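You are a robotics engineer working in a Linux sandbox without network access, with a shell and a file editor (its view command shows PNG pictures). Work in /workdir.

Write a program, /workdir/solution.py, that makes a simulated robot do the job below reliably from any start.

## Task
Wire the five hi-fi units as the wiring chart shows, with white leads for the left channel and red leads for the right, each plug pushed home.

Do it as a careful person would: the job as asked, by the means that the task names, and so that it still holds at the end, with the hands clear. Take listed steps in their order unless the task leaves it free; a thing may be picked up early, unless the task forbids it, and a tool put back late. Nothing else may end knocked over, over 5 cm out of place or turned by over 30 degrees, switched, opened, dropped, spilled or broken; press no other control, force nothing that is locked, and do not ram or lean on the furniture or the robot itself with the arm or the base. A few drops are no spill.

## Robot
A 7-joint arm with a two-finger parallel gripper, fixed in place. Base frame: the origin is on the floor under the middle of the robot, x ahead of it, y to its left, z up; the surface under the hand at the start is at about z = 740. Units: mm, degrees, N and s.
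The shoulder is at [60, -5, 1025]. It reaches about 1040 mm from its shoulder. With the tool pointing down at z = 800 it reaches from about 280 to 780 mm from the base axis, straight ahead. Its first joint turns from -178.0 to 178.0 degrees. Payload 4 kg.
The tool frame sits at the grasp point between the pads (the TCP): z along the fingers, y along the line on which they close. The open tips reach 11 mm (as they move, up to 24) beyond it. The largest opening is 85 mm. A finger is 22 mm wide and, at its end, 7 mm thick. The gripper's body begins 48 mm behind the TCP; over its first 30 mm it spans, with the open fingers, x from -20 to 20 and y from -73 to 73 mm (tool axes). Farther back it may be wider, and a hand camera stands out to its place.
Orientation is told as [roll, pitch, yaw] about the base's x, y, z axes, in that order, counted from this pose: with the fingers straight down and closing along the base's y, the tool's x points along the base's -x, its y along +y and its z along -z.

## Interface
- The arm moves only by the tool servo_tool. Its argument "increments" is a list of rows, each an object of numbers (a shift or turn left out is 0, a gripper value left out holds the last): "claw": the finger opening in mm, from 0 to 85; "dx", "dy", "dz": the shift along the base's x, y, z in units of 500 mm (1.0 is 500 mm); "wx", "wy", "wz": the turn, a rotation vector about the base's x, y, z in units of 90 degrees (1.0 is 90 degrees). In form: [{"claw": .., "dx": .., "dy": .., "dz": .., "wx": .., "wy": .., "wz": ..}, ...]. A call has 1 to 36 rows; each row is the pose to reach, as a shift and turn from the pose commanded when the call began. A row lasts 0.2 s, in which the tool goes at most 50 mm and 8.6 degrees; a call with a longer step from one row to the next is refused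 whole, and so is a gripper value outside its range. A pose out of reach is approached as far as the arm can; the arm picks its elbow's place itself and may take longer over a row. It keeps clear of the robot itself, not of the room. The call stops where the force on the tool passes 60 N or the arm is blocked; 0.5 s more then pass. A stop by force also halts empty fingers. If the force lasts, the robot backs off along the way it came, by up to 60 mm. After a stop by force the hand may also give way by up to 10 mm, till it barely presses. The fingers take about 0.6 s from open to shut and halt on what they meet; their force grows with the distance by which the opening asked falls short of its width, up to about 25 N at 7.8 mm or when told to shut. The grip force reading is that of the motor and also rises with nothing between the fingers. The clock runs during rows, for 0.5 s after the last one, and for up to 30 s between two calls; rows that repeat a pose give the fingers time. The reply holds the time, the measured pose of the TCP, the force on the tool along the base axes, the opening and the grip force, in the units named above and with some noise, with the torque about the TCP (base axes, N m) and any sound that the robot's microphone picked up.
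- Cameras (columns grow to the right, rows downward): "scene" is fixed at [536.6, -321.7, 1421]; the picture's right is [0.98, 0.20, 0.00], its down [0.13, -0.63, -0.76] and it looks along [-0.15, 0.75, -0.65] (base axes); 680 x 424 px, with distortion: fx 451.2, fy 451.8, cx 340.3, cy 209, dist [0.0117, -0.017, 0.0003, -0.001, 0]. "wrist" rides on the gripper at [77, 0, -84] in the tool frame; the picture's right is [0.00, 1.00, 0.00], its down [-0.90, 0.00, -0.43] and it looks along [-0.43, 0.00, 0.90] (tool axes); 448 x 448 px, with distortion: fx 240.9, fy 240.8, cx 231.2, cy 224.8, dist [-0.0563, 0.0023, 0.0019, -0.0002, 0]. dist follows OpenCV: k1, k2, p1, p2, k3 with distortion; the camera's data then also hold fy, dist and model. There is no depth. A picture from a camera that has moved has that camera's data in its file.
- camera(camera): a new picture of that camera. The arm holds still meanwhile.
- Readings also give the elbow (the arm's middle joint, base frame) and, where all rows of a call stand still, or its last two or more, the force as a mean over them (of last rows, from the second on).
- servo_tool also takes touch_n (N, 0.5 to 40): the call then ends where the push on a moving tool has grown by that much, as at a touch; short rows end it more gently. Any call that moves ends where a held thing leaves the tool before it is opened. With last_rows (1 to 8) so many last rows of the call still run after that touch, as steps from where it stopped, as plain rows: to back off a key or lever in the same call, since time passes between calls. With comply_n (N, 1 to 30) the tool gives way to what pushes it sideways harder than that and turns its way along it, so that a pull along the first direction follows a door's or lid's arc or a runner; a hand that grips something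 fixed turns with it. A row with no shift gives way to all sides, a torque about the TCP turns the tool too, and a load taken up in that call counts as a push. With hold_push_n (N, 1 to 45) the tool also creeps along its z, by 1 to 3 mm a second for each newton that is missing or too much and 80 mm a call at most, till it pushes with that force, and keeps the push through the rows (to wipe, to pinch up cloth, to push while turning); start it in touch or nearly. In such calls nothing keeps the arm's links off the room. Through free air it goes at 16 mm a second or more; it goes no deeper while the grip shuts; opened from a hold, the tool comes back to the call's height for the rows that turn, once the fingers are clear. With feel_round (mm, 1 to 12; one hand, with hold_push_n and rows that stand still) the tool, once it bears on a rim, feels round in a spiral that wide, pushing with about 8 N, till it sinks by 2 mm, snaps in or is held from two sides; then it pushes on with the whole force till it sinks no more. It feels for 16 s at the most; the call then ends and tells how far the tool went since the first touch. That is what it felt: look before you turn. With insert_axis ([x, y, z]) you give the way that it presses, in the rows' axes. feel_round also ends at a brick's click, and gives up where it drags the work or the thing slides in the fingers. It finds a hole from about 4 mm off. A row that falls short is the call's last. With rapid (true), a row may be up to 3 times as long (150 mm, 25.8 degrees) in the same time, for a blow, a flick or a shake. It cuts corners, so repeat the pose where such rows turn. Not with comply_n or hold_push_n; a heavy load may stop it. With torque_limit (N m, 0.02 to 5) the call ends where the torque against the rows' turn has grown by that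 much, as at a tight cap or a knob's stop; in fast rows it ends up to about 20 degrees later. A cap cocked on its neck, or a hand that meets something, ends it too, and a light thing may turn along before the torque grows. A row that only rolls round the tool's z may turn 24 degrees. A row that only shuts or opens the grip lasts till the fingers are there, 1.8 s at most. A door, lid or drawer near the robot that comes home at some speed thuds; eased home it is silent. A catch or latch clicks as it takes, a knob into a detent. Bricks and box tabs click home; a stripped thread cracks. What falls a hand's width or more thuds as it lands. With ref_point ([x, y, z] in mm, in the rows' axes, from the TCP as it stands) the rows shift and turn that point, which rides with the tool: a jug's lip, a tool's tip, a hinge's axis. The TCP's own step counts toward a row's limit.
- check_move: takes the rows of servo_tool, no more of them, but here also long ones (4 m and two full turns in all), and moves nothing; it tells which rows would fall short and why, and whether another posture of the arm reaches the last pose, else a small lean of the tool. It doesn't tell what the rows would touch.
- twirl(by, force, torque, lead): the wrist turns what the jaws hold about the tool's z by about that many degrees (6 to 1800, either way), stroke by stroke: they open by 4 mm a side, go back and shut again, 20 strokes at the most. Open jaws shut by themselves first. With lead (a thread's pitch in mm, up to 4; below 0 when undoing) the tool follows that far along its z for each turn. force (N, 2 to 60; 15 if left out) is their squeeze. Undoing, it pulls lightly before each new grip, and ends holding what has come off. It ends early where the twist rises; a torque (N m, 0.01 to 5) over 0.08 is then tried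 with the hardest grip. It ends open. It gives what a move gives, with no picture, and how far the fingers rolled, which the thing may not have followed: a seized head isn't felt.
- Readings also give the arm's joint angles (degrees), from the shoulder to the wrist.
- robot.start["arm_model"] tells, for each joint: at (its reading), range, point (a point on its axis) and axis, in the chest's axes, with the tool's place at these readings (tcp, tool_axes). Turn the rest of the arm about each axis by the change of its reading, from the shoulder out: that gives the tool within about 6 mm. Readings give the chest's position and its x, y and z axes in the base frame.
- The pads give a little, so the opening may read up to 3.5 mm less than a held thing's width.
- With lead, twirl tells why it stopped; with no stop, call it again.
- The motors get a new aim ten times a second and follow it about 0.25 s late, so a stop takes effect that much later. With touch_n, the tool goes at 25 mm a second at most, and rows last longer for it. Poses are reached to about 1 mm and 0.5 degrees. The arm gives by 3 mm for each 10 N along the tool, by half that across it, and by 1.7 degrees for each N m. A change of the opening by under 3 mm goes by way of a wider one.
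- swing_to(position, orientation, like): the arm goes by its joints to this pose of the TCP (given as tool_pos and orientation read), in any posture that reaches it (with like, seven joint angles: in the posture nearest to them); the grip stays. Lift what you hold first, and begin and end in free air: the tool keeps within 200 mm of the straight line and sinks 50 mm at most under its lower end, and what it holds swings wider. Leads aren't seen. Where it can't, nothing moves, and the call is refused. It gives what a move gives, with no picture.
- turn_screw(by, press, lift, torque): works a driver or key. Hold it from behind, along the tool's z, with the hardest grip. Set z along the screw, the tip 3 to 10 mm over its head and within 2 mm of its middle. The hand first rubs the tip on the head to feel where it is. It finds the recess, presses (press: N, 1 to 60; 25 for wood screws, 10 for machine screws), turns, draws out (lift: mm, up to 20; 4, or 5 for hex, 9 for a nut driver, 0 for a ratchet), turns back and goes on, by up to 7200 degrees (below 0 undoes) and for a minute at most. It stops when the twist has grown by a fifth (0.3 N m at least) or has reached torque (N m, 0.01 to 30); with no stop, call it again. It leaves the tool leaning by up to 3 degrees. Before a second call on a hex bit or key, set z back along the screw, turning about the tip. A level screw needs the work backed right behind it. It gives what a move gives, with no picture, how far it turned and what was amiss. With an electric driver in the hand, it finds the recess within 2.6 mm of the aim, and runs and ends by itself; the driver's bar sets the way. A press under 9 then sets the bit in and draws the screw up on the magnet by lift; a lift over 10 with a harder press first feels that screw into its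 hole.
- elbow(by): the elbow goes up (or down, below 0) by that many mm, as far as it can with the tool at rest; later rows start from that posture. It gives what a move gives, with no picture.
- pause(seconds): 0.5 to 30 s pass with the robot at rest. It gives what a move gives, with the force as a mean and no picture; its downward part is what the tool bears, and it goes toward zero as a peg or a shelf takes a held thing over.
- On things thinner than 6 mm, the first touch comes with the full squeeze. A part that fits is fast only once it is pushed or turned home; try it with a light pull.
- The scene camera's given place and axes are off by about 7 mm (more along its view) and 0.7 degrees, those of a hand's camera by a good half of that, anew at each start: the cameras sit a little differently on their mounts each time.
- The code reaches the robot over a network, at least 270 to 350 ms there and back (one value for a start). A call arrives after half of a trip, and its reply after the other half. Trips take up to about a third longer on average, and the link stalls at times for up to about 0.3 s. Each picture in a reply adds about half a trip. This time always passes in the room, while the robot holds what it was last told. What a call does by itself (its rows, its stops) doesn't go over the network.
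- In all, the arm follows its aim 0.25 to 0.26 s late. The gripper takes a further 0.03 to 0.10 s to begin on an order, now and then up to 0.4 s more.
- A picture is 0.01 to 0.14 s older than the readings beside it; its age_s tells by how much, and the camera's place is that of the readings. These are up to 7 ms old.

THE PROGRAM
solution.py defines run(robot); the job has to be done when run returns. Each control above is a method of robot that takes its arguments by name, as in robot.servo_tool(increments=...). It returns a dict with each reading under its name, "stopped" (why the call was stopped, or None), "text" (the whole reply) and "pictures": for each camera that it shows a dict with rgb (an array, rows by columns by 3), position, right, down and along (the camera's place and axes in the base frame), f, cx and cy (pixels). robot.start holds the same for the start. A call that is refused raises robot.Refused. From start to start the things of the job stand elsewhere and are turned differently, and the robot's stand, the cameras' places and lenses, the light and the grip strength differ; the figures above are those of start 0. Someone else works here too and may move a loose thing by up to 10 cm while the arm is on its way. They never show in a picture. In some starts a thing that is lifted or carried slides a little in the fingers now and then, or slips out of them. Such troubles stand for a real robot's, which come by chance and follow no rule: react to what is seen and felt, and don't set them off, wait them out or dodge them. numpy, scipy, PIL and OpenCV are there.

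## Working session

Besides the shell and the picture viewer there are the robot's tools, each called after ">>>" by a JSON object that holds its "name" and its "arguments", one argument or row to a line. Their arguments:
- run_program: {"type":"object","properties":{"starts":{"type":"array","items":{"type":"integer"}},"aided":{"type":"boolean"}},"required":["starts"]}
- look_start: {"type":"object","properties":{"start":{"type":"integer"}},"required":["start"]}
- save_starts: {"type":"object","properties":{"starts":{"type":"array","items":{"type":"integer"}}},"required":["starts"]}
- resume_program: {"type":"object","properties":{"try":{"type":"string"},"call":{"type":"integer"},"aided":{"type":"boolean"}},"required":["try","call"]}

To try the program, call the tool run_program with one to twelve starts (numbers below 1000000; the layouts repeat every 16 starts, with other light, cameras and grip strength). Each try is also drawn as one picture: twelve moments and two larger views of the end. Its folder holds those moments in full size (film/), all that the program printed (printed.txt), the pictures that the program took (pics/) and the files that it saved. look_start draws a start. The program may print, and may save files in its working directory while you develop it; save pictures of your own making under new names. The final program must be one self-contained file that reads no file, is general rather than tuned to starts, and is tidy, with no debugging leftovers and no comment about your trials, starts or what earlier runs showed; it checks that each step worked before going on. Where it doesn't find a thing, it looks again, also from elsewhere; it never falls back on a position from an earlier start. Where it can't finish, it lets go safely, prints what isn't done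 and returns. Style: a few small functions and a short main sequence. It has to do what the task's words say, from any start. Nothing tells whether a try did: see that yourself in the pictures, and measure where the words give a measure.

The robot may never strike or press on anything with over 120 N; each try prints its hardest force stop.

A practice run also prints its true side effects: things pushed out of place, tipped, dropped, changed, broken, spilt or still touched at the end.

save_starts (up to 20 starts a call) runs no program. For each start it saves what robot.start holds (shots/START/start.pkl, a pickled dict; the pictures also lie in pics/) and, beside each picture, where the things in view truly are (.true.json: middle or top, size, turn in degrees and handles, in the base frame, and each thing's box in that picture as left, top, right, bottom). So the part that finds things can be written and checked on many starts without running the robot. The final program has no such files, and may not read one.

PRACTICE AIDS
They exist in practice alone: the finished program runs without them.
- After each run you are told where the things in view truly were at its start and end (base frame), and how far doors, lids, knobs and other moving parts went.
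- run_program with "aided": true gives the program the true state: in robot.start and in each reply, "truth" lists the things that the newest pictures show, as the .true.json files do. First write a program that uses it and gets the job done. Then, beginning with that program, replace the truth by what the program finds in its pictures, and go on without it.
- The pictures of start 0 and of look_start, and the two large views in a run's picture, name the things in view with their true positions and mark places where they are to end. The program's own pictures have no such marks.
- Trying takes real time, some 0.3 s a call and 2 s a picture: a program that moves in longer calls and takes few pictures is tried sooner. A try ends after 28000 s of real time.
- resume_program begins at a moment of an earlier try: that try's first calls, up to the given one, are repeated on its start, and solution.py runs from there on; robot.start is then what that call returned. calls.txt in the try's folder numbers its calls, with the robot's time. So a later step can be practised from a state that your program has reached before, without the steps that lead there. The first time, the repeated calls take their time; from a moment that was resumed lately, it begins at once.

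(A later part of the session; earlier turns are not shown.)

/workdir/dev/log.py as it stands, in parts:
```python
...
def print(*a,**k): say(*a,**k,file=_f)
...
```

```bash
cd /workdir && cat src/e_hand* src/f_main*
```

```text
# ---------------------------------------------------------------- handling a plug

FINGER_REACH, FINGER_WIDTH, FINGER_THICKNESS, OPENING = 23.9, 22.0, 7.0, 23.0
HAND_OUTLINE = np.array(
    [(a * np.interp(z, [40, 48, 78, 100], [12, 20, 20, 40]), b * np.interp(z, [16, 27, 49, 69], [20, 43, 55, 65]), z)
     for z in range(-24, 100, 6) for a in (-1, 1) for b in (-1, 0, 1)]
    + [CAMERA_ON_HAND + corner for corner in itertools.product((-22, 22), repeat=3)])
RACK_HALF_WIDTH = 318.0
HOME, AT_THE_DOOR, PARKED, CARRYING_HEIGHT = -17.0, -53.0, -240.0, TABLE + 62
Landing = namedtuple("Landing", "cost along aside opening pinned")


def hand_at(point, yaw, lean, height):
    """The hand with its fingertips over this point and their lowest edge that high over the table."""
    axes = turn(yaw, lean)
    tips = [*point[:2], TABLE + height + FINGER_WIDTH / 2 * abs(axes[2, 0])]
    return Pose(tips + FINGER_REACH * axes[:, 2], axes)


def hand_for(held, centre):
    """The hand that holds its plug's barrel at this place, pointing at the units."""
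    return compose(Pose(np.array(centre, float), np.eye(3)), inverse(held))


def in_hand(hand, centre):
    """The pose in the hand of a level plug, once the fingers have shut on it."""
    held = compose(inverse(hand), Pose(centre, turn(heading(hand.axes[:, 0]))))
    return Pose(held.origin * [1, 0, 1], held.axes)


def has_room(hand):
    """Whether the hand keeps off the units and off the things that stand to the left of the mat."""
    x, y, z = (hand.origin + HAND_OUTLINE @ hand.axes.T).T
    return not np.any((x > -3) & (abs(y) < RACK_HALF_WIDTH) & (z < TABLE + UNIT_HEIGHT + 5)
                      | (y > np.interp(x, [-170, -140], [445, 398])) & (z < TABLE + 115))


def leans_for(plug):
    """The leans of the hand in which it has room to take the plug."""
    return [lean for lean in (10, 0, -5, 18, 26) if has_room(hand_at(plug.centre, heading(plug.axis), lean, 0))]


def look_closely(arm, plug, goal):
    """Looks down on a plug, in a posture that can pick it and take it to the goal; gives the view and the lean."""
    yaw, leans, plans = heading(plug.axis), leans_for(plug), []
    for lean in leans:
        axes, grip = turn(yaw, max(lean - 10, 0)), hand_at(plug.centre, yaw, lean, 0)
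        eye = plug.centre - (55 + 4 * max(lean - 10, 0)) * plug.axis + 210 * UP
        plans.append([Pose(eye - axes @ CAMERA_ON_HAND, axes), shifted(grip, 15 * plug.axis),
                      shifted(grip, -8 * plug.axis), hand_for(in_hand(grip, plug.centre), goal)])
    lean = leans[arm.travel(*plans, claw=OPENING)]
    return marked(arm.look()), lean


def distance_from(plugs, places):
    """How far each place lies outside these plugs, seen from above."""
    alongs = np.arange(-21.0, 46.0, 3.0)
    radii = np.interp(alongs, [-21, -12, -9, 12, 18], [3.5, 5, BARREL_RADIUS, BARREL_RADIUS, 3])
    gaps = [(cdist(places[..., :2].reshape(-1, 2), (p.centre + np.outer(alongs, p.axis))[:, :2]) - radii).min(1)
            for p in plugs]
    return np.min(gaps + [np.full(places[..., 0].size, 99.0)], axis=0).reshape(places.shape[:-1])


def clutter(marks, plug, places, own):
    """How much each place looks like a part of another lead. A cable of the plug's own colour does not show
    on its barrel, but is taken to lie there if it shows close before and behind it."""
    white, red, _ = np.moveaxis(ramp(marks.sample(places), 0.3, 0.7), -1, 0)
    along = (places - plug.centre) @ plug.axis
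    in_line = abs((places - plug.centre) @ np.cross(UP, plug.axis)) < 11
    on_metal, on_boot = along > 12, abs(along + 17) < 3
    if plug.colour == "red":
        same, other = red * ((own > 1.5) | (along > 18) | on_boot), white * ((own > 1.5) | ~on_metal)
    else:
        same, other = white * ((own > 1.5) | on_boot), red
    before, behind = (same[in_line & (abs(along - middle) < 12)].mean() for middle in (26, -24))
    return np.maximum.reduce([same, other, (min(before, behind) > 0.04) * (own < 0) * (abs(along) < 12)])


def plan_landing(arm, marks, plug, lean, others, tried):
    """Where the fingertips come down astride the plug or its cable with no other lead under or between them.
    Off the barrel, they have to slide to it, which is better done from behind and not from far."""
    yaw, along = heading(plug.axis), np.arange(-90, 91)[:, None]
    places = grid(plug.centre + turn(yaw) @ [-90, -40, 0], plug.axis, turn(yaw)[:, 1], 181, 81)
    cable = cdist(places[..., :2].reshape(-1, 2), trace_cable([marks], plug, 80)[:, :2]).min(1).reshape(181, 81)
    own = np.minimum(distance_from([plug], places), cable - 3)
    solid = 1.0 * (distance_from(others, places) < 0.5)
    foreign = np.maximum(clutter(marks, plug, places, own), solid)
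    size = (int(FINGER_WIDTH) + 3, int(FINGER_THICKNESS) + 4)
    under = ndimage.uniform_filter(np.maximum(foreign, own < 0) + 3 * solid, size)
    passed = np.cumsum(ndimage.uniform_filter(solid, (size[0], 35))[:, 40:41], axis=0)
    slide = 0.002 * abs(along) + 0.1 * (along < -7) + 0.25 * (along > 2) + 0.1 * abs(passed - passed[90])
    slide = slide + sum(0.5 * np.exp(-((along - earlier) / 15) ** 2) for earlier in tried)
    slide = slide + [[0 if has_room(hand_at(place, yaw, lean, 0)) else 99] for place in places[:, 40]]
    rear = next((u for u in (-34, -20) if arm.reaches([hand_at(places[90 + u - 6, 40], yaw, lean, 20)])), -7)
    slide = slide + 99 * (along < rear)
    landings = []
    for opening in (23, 19, 15, 11):
        side = int(opening + FINGER_THICKNESS) // 2
        cost = (5 * (np.roll(under, side, 1) + np.roll(under, -side, 1)) + slide
                + 8 * ndimage.uniform_filter(foreign, (size[0], opening)) + 9 * (own > opening / 2 - 5)
                + 0.004 * (23 - opening) + 0.005 * abs(np.arange(-40, 41)))[20:-30, 25:-25]
        i, j = np.unravel_index(np.argmin(cost), cost.shape)
        landings.append(Landing(cost[i, j], i - 70, j - 15, opening, foreign[100:150, 30:51].mean() > 0.02))
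    print('   landing', np.round(min(landings), 2).tolist())  #DBG
    _dbg_land(marks, places, foreign, own, min(landings)[:4])  #DBG
    return min(landings)


def land(arm, point, yaw, lean, opening, sight=UP):
    """Brings the fingertips down along a line of sight till they feel the table; gives the table's offset."""
    def at(height):
        return hand_at(point + sight * (height - BARREL_RADIUS) / sight[2], yaw, lean, height)

    arm.go(at(100), at(38), step=(40, 20), claw=opening)
    arm.move(at(7), at(-4), step=(5, 1.5), touch_n=3.5)
    offset = arm.pose.origin[2] - at(0).origin[2]
    print('   touch', round(offset, 1), (arm.pose.origin - at(offset).origin).round(1))  #DBG
    if offset > 5.5:
        raise Trouble("the fingers came down on something")
    return offset


def check_gap(arm, least=11.5, most=16.0):
    if not least < arm.gap < most:
        raise Trouble("the fingers do not hold the right thing")


def pick(arm, marks, plug, lean, landing):
    """Takes a loose plug by its barrel and draws it out from under other cables; gives its pose in the hand."""
    yaw = heading(plug.axis)
    point = plug.centre + turn(yaw) @ [landing.along, landing.aside, 0]
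    floor = land(arm, point, yaw, lean, landing.opening, unit(marks.eye - point))
    astride, at_barrel = (hand_at(plug.centre + along * plug.axis, yaw, lean, floor + 0.8)
                          for along in (landing.along, 0 if landing.along < 0 else -4))
    if not -7 <= landing.along <= 2:
        arm.move(astride, astride, astride, at_barrel, step=5, claw=OPENING - 1, touch_n=8)
    elif abs(landing.aside) > 1:
        arm.move(astride)
    arm.grip(0)
    check_gap(arm)
    held = in_hand(arm.pose, plug.centre + min(floor, 2.0) * UP)
    if landing.pinned or landing.cost > 0.05:
        back = landing.pinned * np.clip(plug.centre[0] - PARKED + 22, 0, 45)
        drawn = Pose(arm.aim.origin + 16 * UP - back * plug.axis, arm.aim.axes @ turn(0, -back / 5))
        if not arm.move(shifted(arm.aim, 4 * UP), drawn, shifted(drawn, 35 * UP), step=5, touch_n=7):
            raise Trouble("the lead is caught")
    return held


def push_home(arm, held, socket):
    """Feels the plug into the socket and pushes it to the end; tells whether it snapped in."""
    def at(depth):
        return hand_for(held, socket + depth * AHEAD)

    arm.move(at(AT_THE_DOOR), at(-41), at(HOME - 12), step=(5, 2, 5), touch_n=7)
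    if "snap" not in arm.reading["text"] and compose(arm.pose, held).origin[0] > -41:
        arm.move(at(HOME + 17), step=2, touch_n=18)
    print('   pushed', (compose(arm.pose, held).origin - socket).round(1), 'snap' in arm.reading['text'])  #DBG
    return "snap" in arm.reading["text"]


def plug_in(arm, colour, held, socket):
    """Pushes the held plug home and lets go; after each miss it looks how the plug sits and aims anew."""
    tip_x = None
    for offset in (0 * UP, 0 * UP, 3 * UP, -3 * UP, 2.5 * LEFT, -2.5 * LEFT):
        check_gap(arm)
        held = compose(inverse(arm.pose), slid_plug(arm.look(), colour, compose(arm.pose, held), tip_x))
        _dbg_hand(arm, colour, held, socket)  #DBG
        if held.axes[0, 0] < np.cos(np.radians(35)) or not has_room(hand_for(held, socket + (HOME - 4) * AHEAD)):
            raise Trouble("the plug sits badly in the fingers")
        if push_home(arm, held, socket + offset):
            arm.go(arm.aim, arm.aim, shifted(arm.aim, [-12, 0, 70]), step=20, claw=OPENING + 1)
            return
        tip_x = 0.5 if abs(compose(arm.pose, held).origin[0] + TO_TIP) < 8 else None
    raise Trouble("the plug did not go in")


def carry(arm, held, socket):
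    """Takes the plug over the other leads to before its socket."""
    lifted = shifted(arm.aim, [-6, 0, CARRYING_HEIGHT - compose(arm.aim, held).origin[2]])
    arm.go(lifted, hand_for(held, [AT_THE_DOOR - 20, socket[1], CARRYING_HEIGHT]), step=(15, 25))
    if np.linalg.norm(arm.force) > 12:
        raise Trouble("the lead is caught")


def take_hold(arm, socket, depth):
    """Grips a plug that sticks out of its socket; gives its pose in the hand."""
    held = in_hand(hand_at(np.zeros(2), 0, 10, 0), (TABLE + BARREL_RADIUS) * UP)
    grip = hand_for(held, socket + depth * AHEAD)
    arm.travel([shifted(grip, [-15, 0, 80]), grip], claw=OPENING + 1)
    arm.go(grip, step=5, touch_n=4)
    arm.grip(0)
    return held


def parking_place(plug, others):
    """Where the plug can lie beyond the wired cables' loops: about in line with its cable, and clear of the others."""
    line = plug.centre[1] + 0.3 * plug.axis[1] * (PARKED - plug.centre[0])
    places = np.array([[PARKED, y, TABLE + BARREL_RADIUS] for y in range(-320, 321, 5)])
    return places[np.argmin(abs(places[:, 1] - line) + 3 * np.maximum(30 - distance_from(others, places), 0))]


def park(arm, held, place):
    """Draws the held plug back to this place, or as far as its cable allows, and lowers it to the table."""
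    if arm.gap > 3:
        x, _, z = compose(arm.aim, held).origin
        drawn = shifted(arm.aim, [min(AT_THE_DOOR - 10 - x, 0), 0, max(TABLE + 25 - z, 0)])
        arm.move(drawn, hand_for(held, place + 18 * UP), step=5, touch_n=15)
        arm.move(shifted(arm.aim, UP * (place[2] + 1 - compose(arm.aim, held).origin[2])), step=4, touch_n=3)


def let_go(arm):
    """Opens the fingers and lifts them clear, giving way to a cable that has caught on them."""
    arm.grip(np.clip(arm.gap, OPENING + 3, 85))
    for _ in range(4):
        if arm.move(shifted(arm.aim, UP * max(TABLE + 130 - arm.aim.origin[2], 0)), step=5, touch_n=6):
            return
        pull = np.clip(arm.force * [1, 1, 0], -1, [0, 1, 0])
        arm.move(shifted(arm.aim, 25 * pull), step=10, claw=45)


def tow_options(views, plug, place):
    """(cost, hold, yaw, goal) for each hold on the plug's cable from which it can be drawn toward the place."""
    cable = trace_cable(views, plug)
    doubt = np.cumsum(1 - cable_marks(views, plug.colour, cable)) / 20
    way = unit(place - plug.centre - 35 * plug.axis)
    for i in range(4, 45):
        goal = np.clip(place + (TO_CABLE + 5 * i) * way, [-295, -330, 0], [PARKED, 300, np.inf])
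        for yaw in wrap(heading(cable[i + 2] - cable[i - 2]) + np.array([0, 180])):
            beside = cable[i] + spots(range(-12, 13, 3), (-16, -13, -10, -7, 7, 10, 13, 16)) @ turn(yaw).T
            crowd = sum(cable_marks(views, colour, beside).mean() for colour in COLOURS)
            faint = 1 - cable_marks(views, plug.colour, cable[i - 3:i + 4]).mean()
            if has_room(hand_at(cable[i], yaw, 0, 0)):
                yield 5 * crowd + faint + doubt[i] + i / 60 + abs(yaw) / 900, cable[i], yaw, goal


def tow(arm, views, plug, place, tried):
    """Draws a plug into the open by its cable."""
    options = [(cost + sum(np.linalg.norm(hold - earlier) < 20 for earlier in tried), hold, yaw, goal)
               for cost, hold, yaw, goal in tow_options(views, plug, place)]
    if not options:
        raise Trouble("there is no room to take hold of the cable")
    cost, hold, yaw, goal = min(options, key=lambda option: option[0])
    tried.append(hold)
    print('   tow', round(cost, 2), hold.round(), round(yaw), goal.round())  #DBG
    leans, end = (0, 12, -12), hand_at(goal, np.clip(yaw, -30, 30), -12, 20)
    lean = leans[arm.travel(*([hand_at(hold, yaw, lean, 130), hand_at(hold, yaw, lean, 0), end] for lean in leans),
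                            claw=16)]
    land(arm, hold, yaw, lean, 16)
    arm.grip(0)
    check_gap(arm, 1, 7)
    arm.move(hand_at(hold, yaw, lean, 20), end, step=5, touch_n=6)
    arm.move(shifted(arm.aim, -13 * UP), step=5, touch_n=3)


# ---------------------------------------------------------------- the job

FIRST_STATIONS = [(-175, -290), (-175, -100), (-175, 100), (-175, 290)]
STATIONS = [(-150, -240), (-150, 0), (-150, 240)]
MORE_STATIONS = [(-70, -300), (-70, -110), (-70, 110), (-70, 300)]
MOST_MOVES = 80
MOST_MOVES = 50  #DBG


class Lead:
    """A lead: its loose plugs, the sockets still meant for them, those wired, and what has failed on it."""

    def __init__(self, loose, ends):
        self.colour, self.loose, self.ends, self.wired = loose[0].colour, loose, ends, []
        self.attempts, self.landings, self.tows = 0, [], []


def survey(arm, stations):
    """Views of the table from these stations."""
    views = []
    for x, y in sorted(stations, key=lambda station: -station[1] * np.sign(arm.pose.origin[1] + 0.01)):
        arm.travel(*([Pose(np.array([x - back, y, TABLE + 200.0]), turn())] for back in (0, 50)), claw=85)
        views.append(marked(arm.look()))
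    return views


def plugs_in(views, taken=()):
    return distinct([plug for marks in views for plug in find_plugs(marks, taken)])


def find_leads(arm, sockets):
    """Pairs the plugs and gives each lead the line of the chart that lies nearest to it. It looks on while plugs
    are missing, and afresh if there are too many, for then a lead was moved between two pictures."""
    views, counts, leads = [], {0}, []
    for stations in (FIRST_STATIONS, MORE_STATIONS, FIRST_STATIONS, MORE_STATIONS):
        views = (views if max(counts) <= 2 * len(CHART) else []) + survey(arm, stations)
        plugs = plugs_in(views)
        counts = {sum(p.colour == colour and p.score > 0.55 for p in plugs) for colour in COLOURS}
        print('   found', counts, [round(float(p.score), 2) for p in plugs])  #DBG
        if counts == {2 * len(CHART)}:
            break
    for colour in COLOURS:
        own = [plug for plug in plugs if plug.colour == colour][:2 * len(CHART)]
        if len(own) < 2 * len(CHART):
            raise Trouble(f"not all {colour} plugs are in sight")
        pairs = sorted(pair_plugs(views, own), key=lambda pair: sum(plug.centre[1] for plug in pair))
        links = sorted(([(*end, colour) for end in link] for link in CHART),
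                       key=lambda ends: sum(sockets[end][1] for end in ends))
        leads += map(Lead, pairs, links)
    return leads


def homes(leads, sockets):
    return [sockets[end] + HOME * AHEAD for lead in leads for end in lead.wired]


def follow(leads, views, taken):
    """Gives the loose plugs their new places: each clear sighting goes to a plug, and few plugs move."""
    seen = plugs_in(views, taken)
    for colour in COLOURS:
        slots = [(lead.loose, i) for lead in leads if lead.colour == colour for i in range(len(lead.loose))]
        known, options = [loose[i] for loose, i in slots], [plug for plug in seen if plug.colour == colour]
        options += [find_again(views, plug) for plug in known
                    if all(np.linalg.norm(plug.centre - other.centre) > 11 for other in options)]
        if known:
            scores = np.array([plug.score for plug in options])
            moved = cdist([plug.centre for plug in known], [plug.centre for plug in options])
            for k, n in zip(*linear_sum_assignment(np.log(moved + 5) - 6 * ramp(scores, 0.45, 0.6) - 2 * scores)):
                loose, i = slots[k]
                if moved[k, n] > 8 or scores[n] < 0.55: print('   moved', colour, loose[i].centre[:2].round(), options[n].centre[:2].round(), round(heading(options[n].axis)), round(scores[n], 2))  #DBG
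                loose[i] = options[n]


def take_stock(arm, leads, sockets, thorough):
    """Looks where the loose plugs lie and how the wired ones sit; gives the views and the plugs that stick out."""
    def depths():
        return {end: seat_depth(views, lead.colour, sockets[end]) for lead in leads for end in lead.wired}

    views = survey(arm, STATIONS)
    if thorough or None in depths().values():
        views += survey(arm, MORE_STATIONS)
    seats = depths()
    print('   seats', [None if d is None else float(d) for d in seats.values()])  #DBG
    for lead in leads:
        for end in [end for end in lead.wired if seats[end] is None]:
            lead.wired.remove(end)
            lead.ends.append(end)
            lead.loose.append(Plug(lead.colour, np.array([-110, sockets[end][1], TABLE + BARREL_RADIUS]), AHEAD))
    follow(leads, views, homes(leads, sockets))
    return views, {end: depth for end, depth in seats.items() if depth is not None and depth < HOME - 4}


def in_the_way(lead, leads, sockets):
    """The loose plugs, each with its lead, that this lead's cable will lie on or around once it is wired."""
    first, second = (sockets[end][1] for end in lead.ends + lead.wired)
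    half = abs(first - second) / 2

    def inside(x, y, _):
        across, out = abs(y - (first + second) / 2) / (half + 28), max(-40 - x, 0) / (223 - 0.64 * half)
        return x > PARKED + (90 if lead.wired else 28) and across ** 2.5 + out ** 2.5 < 1

    return [(other, plug) for other in leads for plug in other.loose
            if other is not lead and other.attempts < 10 and inside(*plug.centre)]


def next_move(leads, sockets):
    """(lead, plug, socket's name), with no name for a plug that has to be parked. One lead is finished before
    the next. Its first plug goes to the socket that opens the cable's loop, so that the second stays put."""
    lead = min((lead for lead in leads if lead.ends), key=lambda lead: (
        10 * (lead.attempts // 8) - 9 * len(lead.wired) + len(in_the_way(lead, leads, sockets))
        - max(plug.centre[0] for plug in lead.loose) / 400))
    obstacles = in_the_way(lead, leads, sockets)
    if obstacles:
        return *max(obstacles, key=lambda obstacle: obstacle[1].centre[0]), None

    def cost(move):
        plug, end = move
        apart = plug.centre - np.mean([p.centre for p in lead.loose], axis=0)
        outward = np.cross(UP, plug.axis) * np.sign(np.cross(plug.axis, apart)[2])
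        way = sockets[end] + HOME * AHEAD - plug.centre
        crossed = apart[1] * (sockets[end][1] - np.mean([sockets[name][1] for name in lead.ends])) < 0
        return (ramp(unit(way) @ outward, 0.5, 0) + abs(way[1]) / 700 + 0.5 * crossed
                + ramp(plug.score, 0.6, 0.3) + 3 * (not leans_for(plug)))

    return lead, *min(itertools.product(lead.loose, lead.ends), key=cost)


def grasp(arm, lead, plug, goal, taken):
    """Picks the plug up and gives its pose in the hand, or None if the fingers cannot get at it where it lies."""
    if not leans_for(plug) or len(lead.landings) > 1:
        return None
    marks, lean = look_closely(arm, plug, goal)
    seen = find_again([marks], plug)
    if not seen.score:
        lead.landings.append(np.inf)
        raise Trouble("the plug is not where it was")
    others = [p for p in find_plugs(marks, taken) if p.score > 0.5 and np.linalg.norm(p.centre - seen.centre) > 11]
    others += [Plug(None, home - back * AHEAD, AHEAD) for home in taken for back in (0, 30)]
    landing = plan_landing(arm, marks, seen, lean, others, lead.landings)
    if landing.cost > 0.45 + 0.3 * len(lead.tows):
        return None
    lead.landings.append(landing.along)
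    return pick(arm, marks, seen, lean, landing)


def wire(arm, lead, plug, end, socket, held, place):
    """Takes the held plug to its socket and pushes it home, or else parks it. The next survey checks it."""
    lead.loose = [other for other in lead.loose if other is not plug]
    lead.ends.remove(end)
    lead.wired.append(end)
    try:
        carry(arm, held, socket)
        plug_in(arm, lead.colour, held, socket)
    except Trouble:
        park(arm, held, place)
        raise
    lead.attempts, lead.landings, lead.tows = 0, [], []


def advance(arm, leads, sockets, views):
    """Wires one plug, or draws one into the open: because it is in the way, or to get at it."""
    lead, plug, end = next_move(leads, sockets)
    print('MOVE', _N[0], 't', arm.reading['time_s'], plug.colour, plug.centre[:2].round(), round(heading(plug.axis)), round(plug.score, 2), *((end, round(sockets[end][1])) if end else ['PARK']))  #DBG
    _dbg_survey(views, leads, plug)  #DBG
    place = parking_place(plug, [p for other in leads for p in other.loose if p is not plug])
    lead.attempts += 1
    held = grasp(arm, lead, plug, sockets[end] if end else place, homes(leads, sockets))
    if held and end:
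        return wire(arm, lead, plug, end, sockets[end], held, place)
    lead.landings = []
    if held:
        park(arm, held, place)
        lead.loose = [Plug(plug.colour, place, AHEAD) if p is plug else p for p in lead.loose]
    else:
        tow(arm, views, plug, place, lead.tows)
    let_go(arm)


def push_again(arm, end, socket, depth):
    """Pushes home a plug that sticks out of its socket, or else lays it down for a new try."""
    held = take_hold(arm, socket, depth)
    try:
        plug_in(arm, end[2], held, socket)
    except Trouble:
        park(arm, held, np.array([PARKED + 50, socket[1], TABLE + BARREL_RADIUS]))
        raise


def wire_all(arm, leads, sockets):
    """Works till a look over the rack shows every plug home; gives the sockets that are not done."""
    failed, undone = False, list(sockets)
    for moves_left in range(MOST_MOVES, -1, -1):
        try:
            views, sticking_out = take_stock(arm, leads, sockets, failed)
            failed, undone = False, [*sticking_out, *(end for lead in leads for end in lead.ends)]
            if not undone or not moves_left:
                _dbg_survey(views, leads, None)  #DBG
                break
            if sticking_out:
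                print('AGAIN', undone[0])  #DBG
                push_again(arm, undone[0], sockets[undone[0]], sticking_out[undone[0]])
            else:
                advance(arm, leads, sockets, views)
        except (Trouble, arm.robot.Refused) as trouble:
            print(f"Trying again: {trouble}.")
            say(_N[0], 'trouble:', trouble)  #DBG
            failed = True
            let_go(arm)
        _N[0] += 1  #DBG
    return undone


def run(robot):
    robot = _Log(robot)  #DBG
    arm = Arm(robot)
    try:
        sockets = find_sockets(arm)
        _dbg_rack(arm, sockets)  #DBG
        undone = wire_all(arm, find_leads(arm, sockets), sockets)
        say('left', undone, 'moves', _N[0])  #DBG
        print("Not done: " + ", ".join(map(" ".join, undone)) if undone else "All sixteen plugs are home.")
    except (Trouble, robot.Refused) as trouble:
        say('STOP', trouble)  #DBG
        print(f"Not done: no lead is wired, because {trouble}.")
        let_go(arm)
```

```bash
cd /workdir && cat build.sh final.sh dev/log.py dev/around.py dev/seq.py dev/verify.py dev/sum.sh; ls runs | tail -30; nproc
```

```text
#!/bin/bash
cd /workdir; cat src/a_base.py src/b_arm.py src/c_rack.py src/d_see.py src/e_hand.py dev/log.py src/f_main.py > solution.py; python3 -c "import solution" && rm -f log.txt; wc -l solution.py
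#!/bin/bash
cd /workdir; cat src/a_base.py src/b_arm.py src/c_rack.py src/d_see.py src/e_hand.py src/f_main.py | grep -v '#DBG$' > solution.py
python3 -c "import solution"; wc -l solution.py; awk 'length>120{print FILENAME": "FNR": "length}' solution.py; grep -n "DBG\|_dbg\|_N\[\|say(" solution.py
# ---- development only: logs calls
import pickle as _pk, time as _tm
_f=open('log.txt','w',buffering=1); say=print
def print(*a,**k): say(*a,**k,file=_f)
class _Log:
    def __init__(s,r): s._r=r; s.start=r.start; s.Refused=r.Refused; s.n=0; s.pics=[]
    def __getattr__(s,k):
        f=getattr(s._r,k)
        def g(**a):
            t=_tm.time(); r=f(**a)
            s.n+=1; _CALL[0]=s.n
            if k=='camera': s.pics.append(s.n); print('  #%d pic'%s.n)
            elif k=='check_move':
                if 'every row' not in r['text']: print('  check:',r['text'].replace('\n',' | ')[:300])
            else:
                x=[l for l in r['text'].split('\n') if l.startswith(('stopped','heard')) or ':' not in l or l.split(':')[0] not in ('time_s','tool_pos','orientation','contact_force','torque','finger_gap','gripper_force','joint angles','elbow',"joints allow a turn about the tool's z of",'chest position','chest axes','mean force')]
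                print('  #%d %s t=%.0f'%(s.n,k,r['time_s']),r['tool_pos'],r['orientation'],'F',r.get('mean force',r['contact_force']),'gap',r['finger_gap'],'q',[int(q) for q in r['joint angles']],' | '.join(x)[:200])
            return r
        return g
_D={'hand':[],'survey':[],'land':[]}; _N=[0]; _CALL=[0]
def _dump(): _pk.dump(_D,open('d.pkl','wb'))
def _dbg_rack(arm,sockets):
    _D.update(frame=tuple(arm.frame),mount=arm.mount,sockets=sockets); print('RACK',arm.frame.origin.round(1),round(heading(arm.frame.axes[:,0]),2),arm.mount.round(2),list(sockets.values())[0].round(1)); _dump()
def _dbg_hand(arm,colour,held,socket):
    _D['hand'].append(dict(n=arm.robot.n,att=_N[0],colour=colour,held=tuple(held),pose=tuple(arm.pose),end=None,socket=socket,gap=arm.gap)); _dump()
def _dbg_survey(views,leads,plug):
    k=_N[0]; _D['survey'].append(dict(att=k,n=len(views),call=_CALL[0],leads=[(l.colour,[tuple(p) for p in l.loose],list(l.ends),list(l.wired)) for l in leads])); _dump()
    G=grid([40,460,744.],[-1.25,0,0],[0,-1.25,0],320,700)
    near=np.argmax([v.shows(G)/np.linalg.norm(G-v.eye,axis=-1) for v in views[:4]],0)
    im=np.choose(near[...,None],[cv2.remap(v.picture['rgb'],v.project(G).astype(np.float32),None,cv2.INTER_CUBIC) for v in views[:4]]).copy()
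    px=lambda p:(int((460-p[1])/1.25),int((40-p[0])/1.25))
    for i,l in enumerate(leads):
        for p in l.loose:
            cv2.putText(im,str(i),px(p.centre+[0,-8,0]),0,.4,(0,255,0) if p is plug else (255,255,0),1); cv2.circle(im,px(p.centre),1,(0,0,255),-1); cv2.circle(im,px(p.centre+47*p.axis),1,(0,255,255),-1)
    cv2.imwrite('s%02d.jpg'%k,im[:,:,::-1])
def _dbg_land(marks,places,foreign,own,best):
    im=cv2.remap(marks.picture['rgb'],marks.project(places).astype(np.float32),None,cv2.INTER_CUBIC)
    im=cv2.resize(im,None,fx=2,fy=2,interpolation=cv2.INTER_CUBIC); _,a,b,o=best; _D['land'].append(dict(att=_N[0],n=_CALL[0]))
    for s in (-1,1):
        c=b+40.5+s*(o/2+3.5); cv2.rectangle(im,(int(2*(c-3.5)),int(2*(a+90.5-11))),(int(2*(c+3.5)),int(2*(a+90.5+11))),(0,255,0),1)
    cv2.imwrite('l%02d.png'%_N[0],im[::-1,::-1,::-1])
import sys,glob,json,cv2,numpy as np
# around.py out run:from:to ...
ims=[]
for a in sys.argv[2:]:
    r,i,j=a.split(':'); i,j=int(i),int(j)
    L=[l.split() for l in open(f'/workdir/runs/{r}/calls.txt') if l[0].isdigit()]
    cams=[int(l[0]) for l in L if l[3]=='camera']
    js=sorted(glob.glob(f'/workdir/runs/{r}/pics/*_wrist.png'),key=lambda j:int(j.split('/')[-1].split('_')[0]))[-len(cams):]
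    print(r,len(cams),len(js),[(l[0],l[1],l[3][:3]) for l in L if i<=int(l[0])<=j])
    for c,f in zip(cams,js):
        if i<=c<=j:
            im=cv2.imread(f)[::-1,::-1][60:400,60:380].copy(); cv2.putText(im,f'{r[-4:]} #{c}',(4,14),0,.5,(0,255,255),1); ims.append(im)
while len(ims)%5: ims.append(ims[0]*0)
cv2.imwrite('/workdir/pics/'+sys.argv[1],np.vstack([np.hstack(ims[i:i+5]) for i in range(0,len(ims),5)]))
import sys,re
for r in sys.argv[1:]:
    L=[l.split() for l in open(f'/workdir/runs/{r}/calls.txt') if l[0].isdigit()]
    t=''.join({'servo_tool':'s','camera':'C','check_move':'k','swing_to':'W'}.get(l[3],'?') for l in L)
    print(r); 
    for i in range(0,min(len(t),900),100): print(i+1,t[i:i+100])
# verify.py out RUN... : the last views of each run, laid flat (left half, right half)
import sys,glob,json,cv2,numpy as np,importlib.util
spec=importlib.util.spec_from_file_location('S','/workdir/dev/sol_final1.py'); S=importlib.util.module_from_spec(spec); spec.loader.exec_module(S)
def load(j):
    p={k:(np.array(v) if isinstance(v,list) else v) for k,v in json.load(open(j)).items()}
    p['rgb']=cv2.imread(j[:-5]+'.png')[:,:,::-1].copy(); return p
rows=[]
for r in sys.argv[2:]:
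    js=sorted((j for j in glob.glob(f'/workdir/runs/{r}/pics/*_wrist.json')),key=lambda j:int(j.split('/')[-1].split('_')[0]))
    ps=[load(j) for j in js[-7:]]
    d=ps[-1]['down']; yaw=S.heading(d); A=S.turn(yaw)
    # stations: the last four at x=-70 (y symmetric), or the last three at x=-150
    P=np.array([p['position'] for p in ps])@A
    if abs(P[-1,0]-P[-4,0])<15 and abs(abs(P[-1,1]-P[-4,1])-600)<20: o=[P[-4:,0].mean()+77+70,P[-4:,1].mean(),0]; use=ps
    else: o=[P[-1,0]+77+150,P[-3:,1].mean(),0]; use=ps[-3:]
    fr=S.Pose(A@o,A); vs=[S.View(p,fr) for p in use]
    parts=[]
    for y0,n,yc in ((320,420,165),(15,420,-150)):
        G=S.grid([35,y0,760.],[-0.8,0,0],[0,-0.8,0],350,n)
        v=min(vs,key=lambda v:abs(v.eye[1]-yc)+0.3*abs(v.eye[0]+150))
        im=cv2.remap(v.picture['rgb'],v.project(G).astype(np.float32),None,cv2.INTER_CUBIC)
        im=np.clip(im*(105/np.median(im[200:])),0,255).astype(np.uint8); parts+=[im,np.zeros((350,4,3),np.uint8)]
    im=np.hstack(parts).copy(); cv2.putText(im,r,(4,340),0,.5,(255,255,0),1); rows.append(im)
if len(rows)%2: rows.append(rows[0]*0)
cv2.imwrite('/workdir/pics/'+sys.argv[1],np.vstack([np.hstack(rows[i:i+2]) for i in range(0,len(rows),2)])[:,:,::-1])
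#!/bin/bash
# sum.sh run  : one line per move; plain parts left out
for r in "$@"; do echo; echo "== $r"; grep -E "^MOVE|^AGAIN|Trying|landing|touch |tow |pushed|slid|moved|REFUSED|swing_to|Not done|not finished" /workdir/runs/$r/log.txt | grep -v "servo_tool" | sed -E "s/#[0-9]+ swing_to.*/SWING/; s/touch ([-0-9.]+) .*/touch \1/; s/(slid \[[^]]*\]).*/\1/; s/\('([a-z]{3})[a-z]*', '([^']*)'[^)]*\)//" | cut -c1-100 | tr '\n' ' ' | sed 's/MOVE/\n/g' | sed -E "s/ +/ /g; s/\. / /g; s/\.\]/]/g; s/\[ /[/g; s/ \]/]/g; s/white/w/g; s/red/r/g; s/ t [0-9.]+//; s/ touch -?0\.[0-9]//; s/ landing \[-?0\.0[0-4]?, [^]]*\]//; s/ slid \[-?[01](\.[0-9])? -?0(\.[0-9])? -?[01](\.[0-9])?\]//; s/ pushed \[-1[5-8](\.[0-9])? -?0(\.[0-9])? -?[01](\.[0-9])?\] True/ OK/; s/\.0,/,/g; s/\.0\]/]/g; s/moved/>/g"; done; echo
020_start7
021_start11
021_start15
021_start4
021_start7
022_start1600
022_start1601
022_start1602
022_start1603
022_start1604
022_start1605
022_start1606
022_start1607
022_start1608
022_start1609
022_start1610
022_start1611
023_start1601
024_start3201
024_start3203
024_start3204
024_start3206
024_start3207
024_start3208
024_start3209
024_start3211
024_start3212
024_start3213
024_start3214
024_start3215
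2
```

```bash
cd /workdir && for s in 3201 3204 3209 3215; do echo == $s; ls runs/024_start$s; head -c 1500 runs/024_start$s/printed.txt; done; sed -n 150,170p runs/024_start3201/calls.txt
```

```text
== 3201
calls.txt
film
film.png
pics
printed.txt
solution.py
Trying again: the fingers came down on something.
Trying again: the fingers do not hold the right thing.
Trying again: the fingers do not hold the right thing.
Trying again: the fingers do not hold the right thing.
Trying again: the fingers do not hold the right thing.
Trying again: the fingers do not hold the right thing.
Trying again: the fingers do not hold the right thing.
Trying again: the fingers do not hold the right thing.
Trying again: the fingers do not hold the right thing.
Trying again: the fingers do not hold the right thing.
Trying again: the fingers do not hold the right thing.
Trying again: the fingers do not hold the right thing.
Trying again: the fingers do not hold the right thing.
Trying again: the fingers do not hold the right thing.
Trying again: the fingers do not hold the right thing.
Trying again: the fingers do not hold the right thing.
Trying again: the fingers do not hold the right thing.
Trying again: the fingers do not hold the right thing.
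Trying again: the fingers do not hold the right thing.
Trying again: the fingers do not hold the right thing.
Trying again: the fingers do not hold the right thing.
Trying again: the fingers do not hold the right thing.
Trying again: the fingers do not hold the right thing.
Trying again: the fingers do not hold the right thing.
Trying again: the fingers do not hold the right thing.
Trying again: the fingers do not hold the right thing.
Trying again: the fingers do not hold the right thing.
Trying again: the fi== 3204
calls.txt
film
film.png
pics
printed.txt
solution.py
Trying again: the plug is not where it was.
Trying again: the plug is not where it was.
Trying again: the fingers do not hold the right thing.
Trying again: the plug is not where it was.
Trying again: the plug is not where it was.
Trying again: the fingers do not hold the right thing.
Trying again: the plug is not where it was.
Trying again: the plug is not where it was.
Trying again: the fingers do not hold the right thing.
Trying again: the plug is not where it was.
Trying again: the plug is not where it was.
Trying again: the fingers do not hold the right thing.
Trying again: the plug is not where it was.
Trying again: the plug is not where it was.
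Trying again: the fingers do not hold the right thing.
Trying again: the plug is not where it was.
Trying again: the plug is not where it was.
Trying again: the fingers do not hold the right thing.
Trying again: the plug is not where it was.
Trying again: the plug is not where it was.
Trying again: the fingers do not hold the right thing.
Trying again: the plug is not where it was.
Trying again: the plug is not where it was.
Trying again: the fingers do not hold the right thing.
Trying again: the plug is not where it was.
Trying again: the plug is not where it was.
Trying again: the fingers do not hold the right thing.
Trying again: the plug is not where it was.
Trying again: the plug is not where it was.
Trying again: the fingers do not hold the right thing.
Trying again: the plug is not where it was.
Trying again: the plug is == 3209
calls.txt
film
film.png
pics
printed.txt
solution.py
Trying again: the plug is not where it was.
All sixteen plugs are home.
== 3215
calls.txt
film
film.png
pics
printed.txt
solution.py
Trying again: the arm was stopped on its way.
Trying again: the arm was stopped on its way.
Trying again: the arm was stopped on its way.
Trying again: the plug sits badly in the fingers.
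Trying again: the plug sits badly in the fingers.
Trying again: the plug sits badly in the fingers.
All sixteen plugs are home.
150 286.7 s camera
151 287.3 s check_move
152 289.6 s servo_tool
153 289.9 s camera
154 292.4 s check_move
155 295.7 s servo_tool
156 296.0 s camera
157 297.2 s check_move
158 299.3 s servo_tool
159 302.7 s servo_tool
160 308.7 s servo_tool
161 312.8 s servo_tool
162 313.1 s check_move
163 314.6 s servo_tool
164 315.0 s camera
165 315.7 s check_move
166 318.0 s servo_tool
167 318.4 s camera
168 318.9 s check_move
169 321.2 s servo_tool
170 321.6 s camera
```

```bash
cd /workdir && cat > solution.py <<'EOF'
def run(robot):
    print(robot.start["text"])
    robot.camera(camera="wrist")
    robot.camera(camera="scene")
EOF
head -3 runs/024_start3201/calls.txt; ls runs/024_start3201/film
```

```text
1 6.5 s servo_tool
2 20.2 s swing_to
3 20.6 s check_move
00_0s.png
01_89s.png
02_191s.png
03_473s.png
04_807s.png
05_1123s.png
06_1546s.png
07_2115s.png
08_2748s.png
09_3383s.png
10_3955s.png
11_4423s.png
```

>>> {"name": "resume_program", "arguments": {
  "try": "024_start3201",
  "call": 159
}}

```text
start 3201: the program ran to its end; ended at 294 s after 2 calls; force stops 0; side effects: hf right lead1 b is still touched; picture: runs/025_start3201/film.png
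truly, at the start (base frame, mm): white jack lead middle [340.0, 245.0, 743.0]; white jack plug middle [424.0, 337.0, 747.0], turned 128.0 degrees; white jack plug middle [449.0, 306.0, 747.0], turned 128.0 degrees; red jack lead middle [430.0, 208.0, 743.0]; red jack plug middle [504.0, 308.0, 747.0], turned 134.0 degrees; red jack plug middle [532.0, 279.0, 747.0], turned 134.0 degrees; white jack lead middle [186.0, 297.0, 743.0]; white jack plug middle [265.0, 394.0, 747.0], turned 131.0 degrees; white jack plug middle [292.0, 364.0, 747.0], turned 131.0 degrees; red jack lead middle [307.0, 349.0, 743.0]; red jack plug middle [373.0, 457.0, 747.0], turned 124.0 degrees; red jack plug middle [395.0, 423.0, 747.0], turned 124.0 degrees; white jack lead middle [514.0, 149.0, 744.0]; white jack plug middle [578.0, 263.0, 747.0], turned 143.0 degrees; white jack plug middle [602.0, 227.0, 747.0], turned 144.0 degrees; red jack lead middle [540.0, 102.0, 744.0]
truly, at the end (base frame, mm): white jack lead middle [397.0, 332.0, 755.0]; white jack plug middle [451.0, 447.0, 774.0], turned 134.0 degrees; white jack plug middle [516.0, 382.0, 774.0], turned 134.0 degrees; red jack lead middle [419.0, 309.0, 759.0]; red jack plug middle [473.0, 425.0, 774.0], turned 135.0 degrees; red jack plug middle [537.0, 361.0, 774.0], turned 135.0 degrees; white jack lead middle [181.0, 301.0, 743.0]; white jack plug middle [265.0, 394.0, 747.0], turned 132.0 degrees; white jack plug middle [285.0, 365.0, 747.0], turned 128.0 degrees; red jack lead middle [261.0, 310.0, 743.0]; red jack plug middle [360.0, 433.0, 747.0], turned 125.0 degrees; red jack plug middle [305.0, 359.0, 747.0], turned 146.0 degrees; white jack lead middle [514.0, 149.0, 744.0]; white jack plug middle [578.0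, 263.0, 747.0], turned 143.0 degrees; white jack plug middle [602.0, 227.0, 747.0], turned 144.0 degrees; red jack lead middle [540.0, 102.0, 744.0]
time_s: 292.9
tool_pos: [318.3, 358.4, 778.4]
orientation: [-0.1, -9.8, 51.0]
contact_force: [-1.0, -0.6, 0.5]
torque: [0.04, 0.04, 0.0]
finger_gap: 23.2
gripper_force: 0.3
joint angles: [20.8, 49.3, -51.5, 116.1, -109.6, -40.1, -66.8]
elbow: [357.6, 108.3, 1302.2]
joints allow a turn about the tool's z of: [160.0, -250.0]
chest position: [-0.1, 0.1, 1024.7]
chest axes: [[1.0, 0.0, 0.0], [0.0, 1.0, 0.0], [0.0, 0.0, 1.0]]
stopped in row 7: the force on the tool changed by as much as was asked; the commanded pose now lies on the row's line, as far along as the tool got
```

```bash
cd /workdir && ls runs/025_start3201/pics runs/025_start3201/film; cat runs/025_start3201/calls.txt | tail -8; python3 - <<'EOF'
import cv2,glob,numpy as np
fs=sorted(glob.glob('/workdir/runs/025_start3201/pics/*_wrist.png'))
print(fs)
im=cv2.imread(fs[-1])[::-1,::-1]
L=[l.split() for l in open('/workdir/runs/024_start3201/calls.txt') if l[0].isdigit()]
cams=[int(l[0]) for l in L if l[3]=='camera']
js=sorted(glob.glob('/workdir/runs/024_start3201/pics/*_wrist.png'),key=lambda j:int(j.split('/')[-1].split('_')[0]))[-len(cams):]
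f=js[cams.index(156)]; print(f, js[cams.index(164)])
im2=cv2.imread(f)[::-1,::-1]; im3=cv2.imread(js[cams.index(164)])[::-1,::-1]
cv2.imwrite('/workdir/pics/t1.png',cv2.resize(np.hstack([im2,im,im3]),None,fx=1.4,fy=1.4,interpolation=cv2.INTER_CUBIC))
EOF
```

```text
runs/025_start3201/film:
00_0s.png
01_25s.png
02_42s.png
03_61s.png
04_84s.png
05_103s.png
06_132s.png
07_163s.png
08_193s.png
09_231s.png
10_273s.png
11_294s.png

runs/025_start3201/pics:
193_wrist.json
193_wrist.png
194_scene.json
194_scene.png
154 283.1 s check_move
155 286.4 s servo_tool
156 286.7 s camera
157 287.9 s check_move
158 290.7 s servo_tool
159 292.9 s servo_tool
160 293.5 s camera
161 294.0 s camera
['/workdir/runs/025_start3201/pics/193_wrist.png']
/workdir/runs/024_start3201/pics/187_wrist.png /workdir/runs/024_start3201/pics/196_wrist.png
```

View /workdir/pics/t1.png

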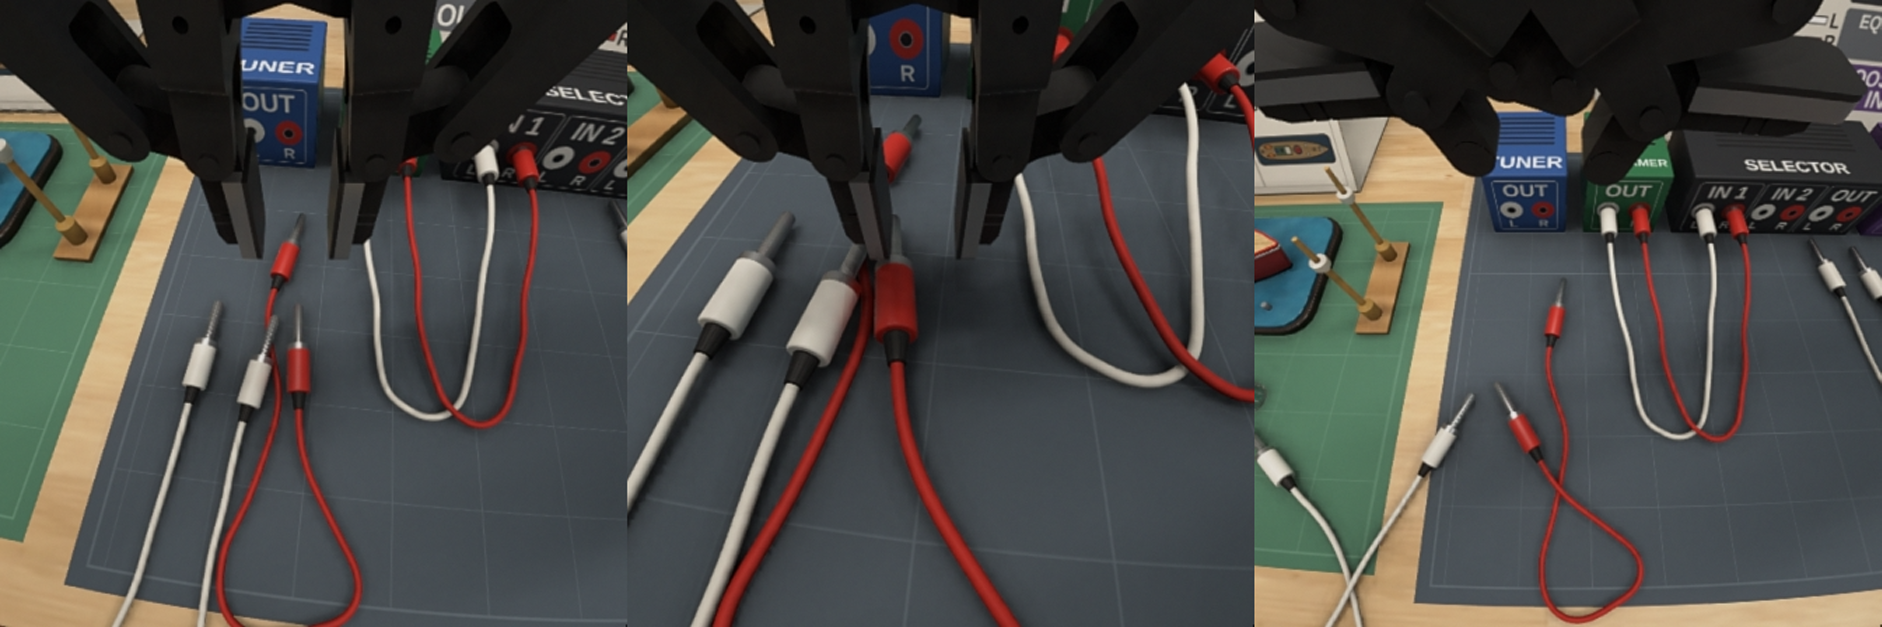

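>>> {"name": "resume_program", "arguments": {
  "try": "024_start3201",
  "call": 160
}}

```text
start 3201: the program ran to its end; ended at 295 s after 2 calls; force stops 0; side effects: none; picture: runs/026_start3201/film.png
truly, at the start (base frame, mm): white jack lead middle [340.0, 245.0, 743.0]; white jack plug middle [424.0, 337.0, 747.0], turned 128.0 degrees; white jack plug middle [449.0, 306.0, 747.0], turned 128.0 degrees; red jack lead middle [430.0, 208.0, 743.0]; red jack plug middle [504.0, 308.0, 747.0], turned 134.0 degrees; red jack plug middle [532.0, 279.0, 747.0], turned 134.0 degrees; white jack lead middle [186.0, 297.0, 743.0]; white jack plug middle [265.0, 394.0, 747.0], turned 131.0 degrees; white jack plug middle [292.0, 364.0, 747.0], turned 131.0 degrees; red jack lead middle [307.0, 349.0, 743.0]; red jack plug middle [373.0, 457.0, 747.0], turned 124.0 degrees; red jack plug middle [395.0, 423.0, 747.0], turned 124.0 degrees; white jack lead middle [514.0, 149.0, 744.0]; white jack plug middle [578.0, 263.0, 747.0], turned 143.0 degrees; white jack plug middle [602.0, 227.0, 747.0], turned 144.0 degrees; red jack lead middle [540.0, 102.0, 744.0]
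truly, at the end (base frame, mm): white jack lead middle [397.0, 332.0, 755.0]; white jack plug middle [451.0, 447.0, 774.0], turned 134.0 degrees; white jack plug middle [516.0, 382.0, 774.0], turned 134.0 degrees; red jack lead middle [419.0, 309.0, 759.0]; red jack plug middle [473.0, 425.0, 774.0], turned 135.0 degrees; red jack plug middle [537.0, 361.0, 774.0], turned 135.0 degrees; white jack lead middle [181.0, 301.0, 743.0]; white jack plug middle [265.0, 394.0, 747.0], turned 132.0 degrees; white jack plug middle [285.0, 365.0, 747.0], turned 128.0 degrees; red jack lead middle [261.0, 310.0, 743.0]; red jack plug middle [360.0, 433.0, 747.0], turned 125.0 degrees; red jack plug middle [305.0, 358.0, 747.0], turned 146.0 degrees; white jack lead middle [514.0, 149.0, 744.0]; white jack plug middle [578.0, 263.0, 747.0], turned 143.0 degrees; white jack plug middle [602.0, 227.0, 747.0], turned 144.0 degrees; red jack lead middle [540.0, 102.0, 744.0]
time_s: 294.2
tool_pos: [318.4, 358.4, 778.5]
orientation: [-0.1, -9.9, 51.0]
contact_force: [-0.6, -0.4, -0.6]
mean force: [0.23, 0.11, 0.18]
torque: [0.0, -0.03, -0.01]
finger_gap: 26.3
gripper_force: 0.0
joint angles: [20.8, 49.3, -51.5, 116.1, -109.5, -40.2, -66.8]
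elbow: [357.9, 103.3, 1305.0]
joints allow a turn about the tool's z of: [160.0, -250.0]
chest position: [-0.1, 0.1, 1024.7]
chest axes: [[1.0, 0.0, 0.0], [0.0, 1.0, 0.0], [0.0, 0.0, 1.0]]
```

```bash
cd /workdir && sed -n 170,215p runs/024_start3201/calls.txt | tr '\n' ';'; echo; python3 dev/seq.py 024_start3204 024_start3209 024_start3215
```

```text
170 321.6 s camera;171 322.2 s check_move;172 324.2 s servo_tool;173 324.6 s camera;174 325.2 s check_move;175 327.4 s servo_tool;176 327.7 s camera;177 328.3 s check_move;178 330.5 s servo_tool;179 330.9 s camera;180 331.5 s check_move;181 333.5 s servo_tool;182 333.9 s camera;183 339.9 s check_move;184 341.3 s servo_tool;185 341.7 s camera;186 342.9 s check_move;187 345.0 s servo_tool;188 348.8 s servo_tool;189 355.0 s servo_tool;190 361.1 s servo_tool;191 366.6 s servo_tool;192 366.9 s check_move;193 368.7 s servo_tool;194 369.0 s camera;195 369.6 s check_move;196 371.7 s servo_tool;197 372.0 s camera;198 372.6 s check_move;199 374.7 s servo_tool;200 375.0 s camera;201 375.6 s check_move;202 378.1 s servo_tool;203 378.4 s camera;204 379.0 s check_move;205 381.2 s servo_tool;206 381.6 s camera;207 382.2 s check_move;208 384.2 s servo_tool;209 384.6 s camera;210 385.1 s check_move;211 387.9 s servo_tool;212 388.4 s camera;213 394.8 s check_move;214 397.0 s servo_tool;215 399.0 s servo_tool;
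024_start3204
1 sWksCksCksCksCksCksCksCksCksCksCksCksCksCksCksCksCkssssssssksCksCksCksCkssssssssksCksCksCksCkssssCss
101 sksCksCksCksCksssssCsssksCksCksCksCksssssssssksCksCksCksCkssssCsssksCksCksCksCkssssCsssksCksCksCksCk
201 ssssCsssksCksCksCksCksssssCsssksCksCksCksCkssssssCsssksCksCksCksCkssssssCsssksCksCksCksCkssssssssksC
301 ksCksCksCkssssssssksCksCksCksCksssssssksCksCksCksCkssssCsssksCksCksCksCkssssCsssksCksCksCksCssksCksC
401 ksCksCksCksCksCksCssksCksCksCksCksCksCksCkssssssksCksCksCksCksCksCksCksCssksCksCksCksCksCksCksCksCss
501 ksCksCksCksCksCksCksCkssssssksCksCksCksCksCksCksCksCksssssssksCksCksCksCkssssCsssksCksCksCksCksssssC
601 sssksCksCksCksCkkssssssssksCksCksCksCksssssCsssksCksCksCksCkssssCsssksCksCksCksCssksCksCksCksCksCksC
701 ksCksCssksCksCksCksCksCksCksCkssssssksCksCksCksCksCksCksCksCssksCksCksCksCksCksCksCksCssksCksCksCksC
801 ksCksCksCkssssssksCksCksCksCksCksCksCksCssksCksCksCksCksCksCksCksCssksCksCksCksCksCksCksCkssssssksCk
024_start3209
1 sWksCksCksCksCksCksCksCksCksCksCksCksCksCksCksCksCkssssssssksCksCksCksCkssssCsssksCksCksCksCksssssss
101 sksCksCksCksCssksCksCksCkksCksCksCksCksssssssssksCksCksCksCkssssCsCsCsssksCksCksCksCkssssCsssksCksCk
201 sCksCkssssCsssksCksCksCksCkssssssCsssksCksCksCksCksssssCsssksCksCksCksCkssssCsssksCksCksCkkkkksWksCk
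301 ssssssCsCsCssCsssksCksCksCksCksssssssksCksCksCksCksssssssksCksCksCksCkssssCsssksCksCksCksCkssssCsssk
401 sCksCksCksCkssssCsssksCksCksCksCksssssCsssksCksCksCksCkssssCsssksCksCksCkkkksCkssssCsssksCksCksCksCk
501 sssssCsssksCksCksCksCksssssCsssksCksCksC
024_start3215
1 sWksCksCksCksCksCksCksCksCksCksCksCksCksCksCksCkksCkssssssssksCksCksCkksCksssssssksCksCksCkksCksssss
101 ssksCksCksCksCkssssCsssksCksCksCksCkssssssCsssksCksCksCkksCkkssssssssksCksCksCkksCkssssssssssssssssk
201 sssksssksCksCksCksCksCksCksCkksCkssssssssssssssssksssksCksCksCksCksCksCksCkksCksssssssssksCksCksCkss
301 sCssCssCssCssssksCksCksCksCksCksCksCksssCssCssCssCssssksCksCksCksCksCksCksCksssCssCssCssCssCsssssksC
401 ksCksCksCksCksCksCksCkssssCsssksCksCksCkksCksssssssksCksCksCksCkssssCsssksCksCksCksCkssssCsssksCksCk
501 sCkksCksssssCsssksCksCksCksCksssssCsssksCksCksCksCkssssCsssksCksCksCksCkssssCsssksCksCksCksCksssssss
601 ksCksCksCksCkssssssssksCksCksCksCkssssCsssksCksCksCksCkssssCsssksCksCksCksCkssssCsssksCksCksCksCksss
701 ssCsssksCksCksCksCksssssssksCksCksCksCkssssCsssksCksCksCksCksssssCsssksCksCksCksCkkssssssssksCksCksC
801 ksCksssssCsssksCksCksCksCkssssCsssksCksCksC
```

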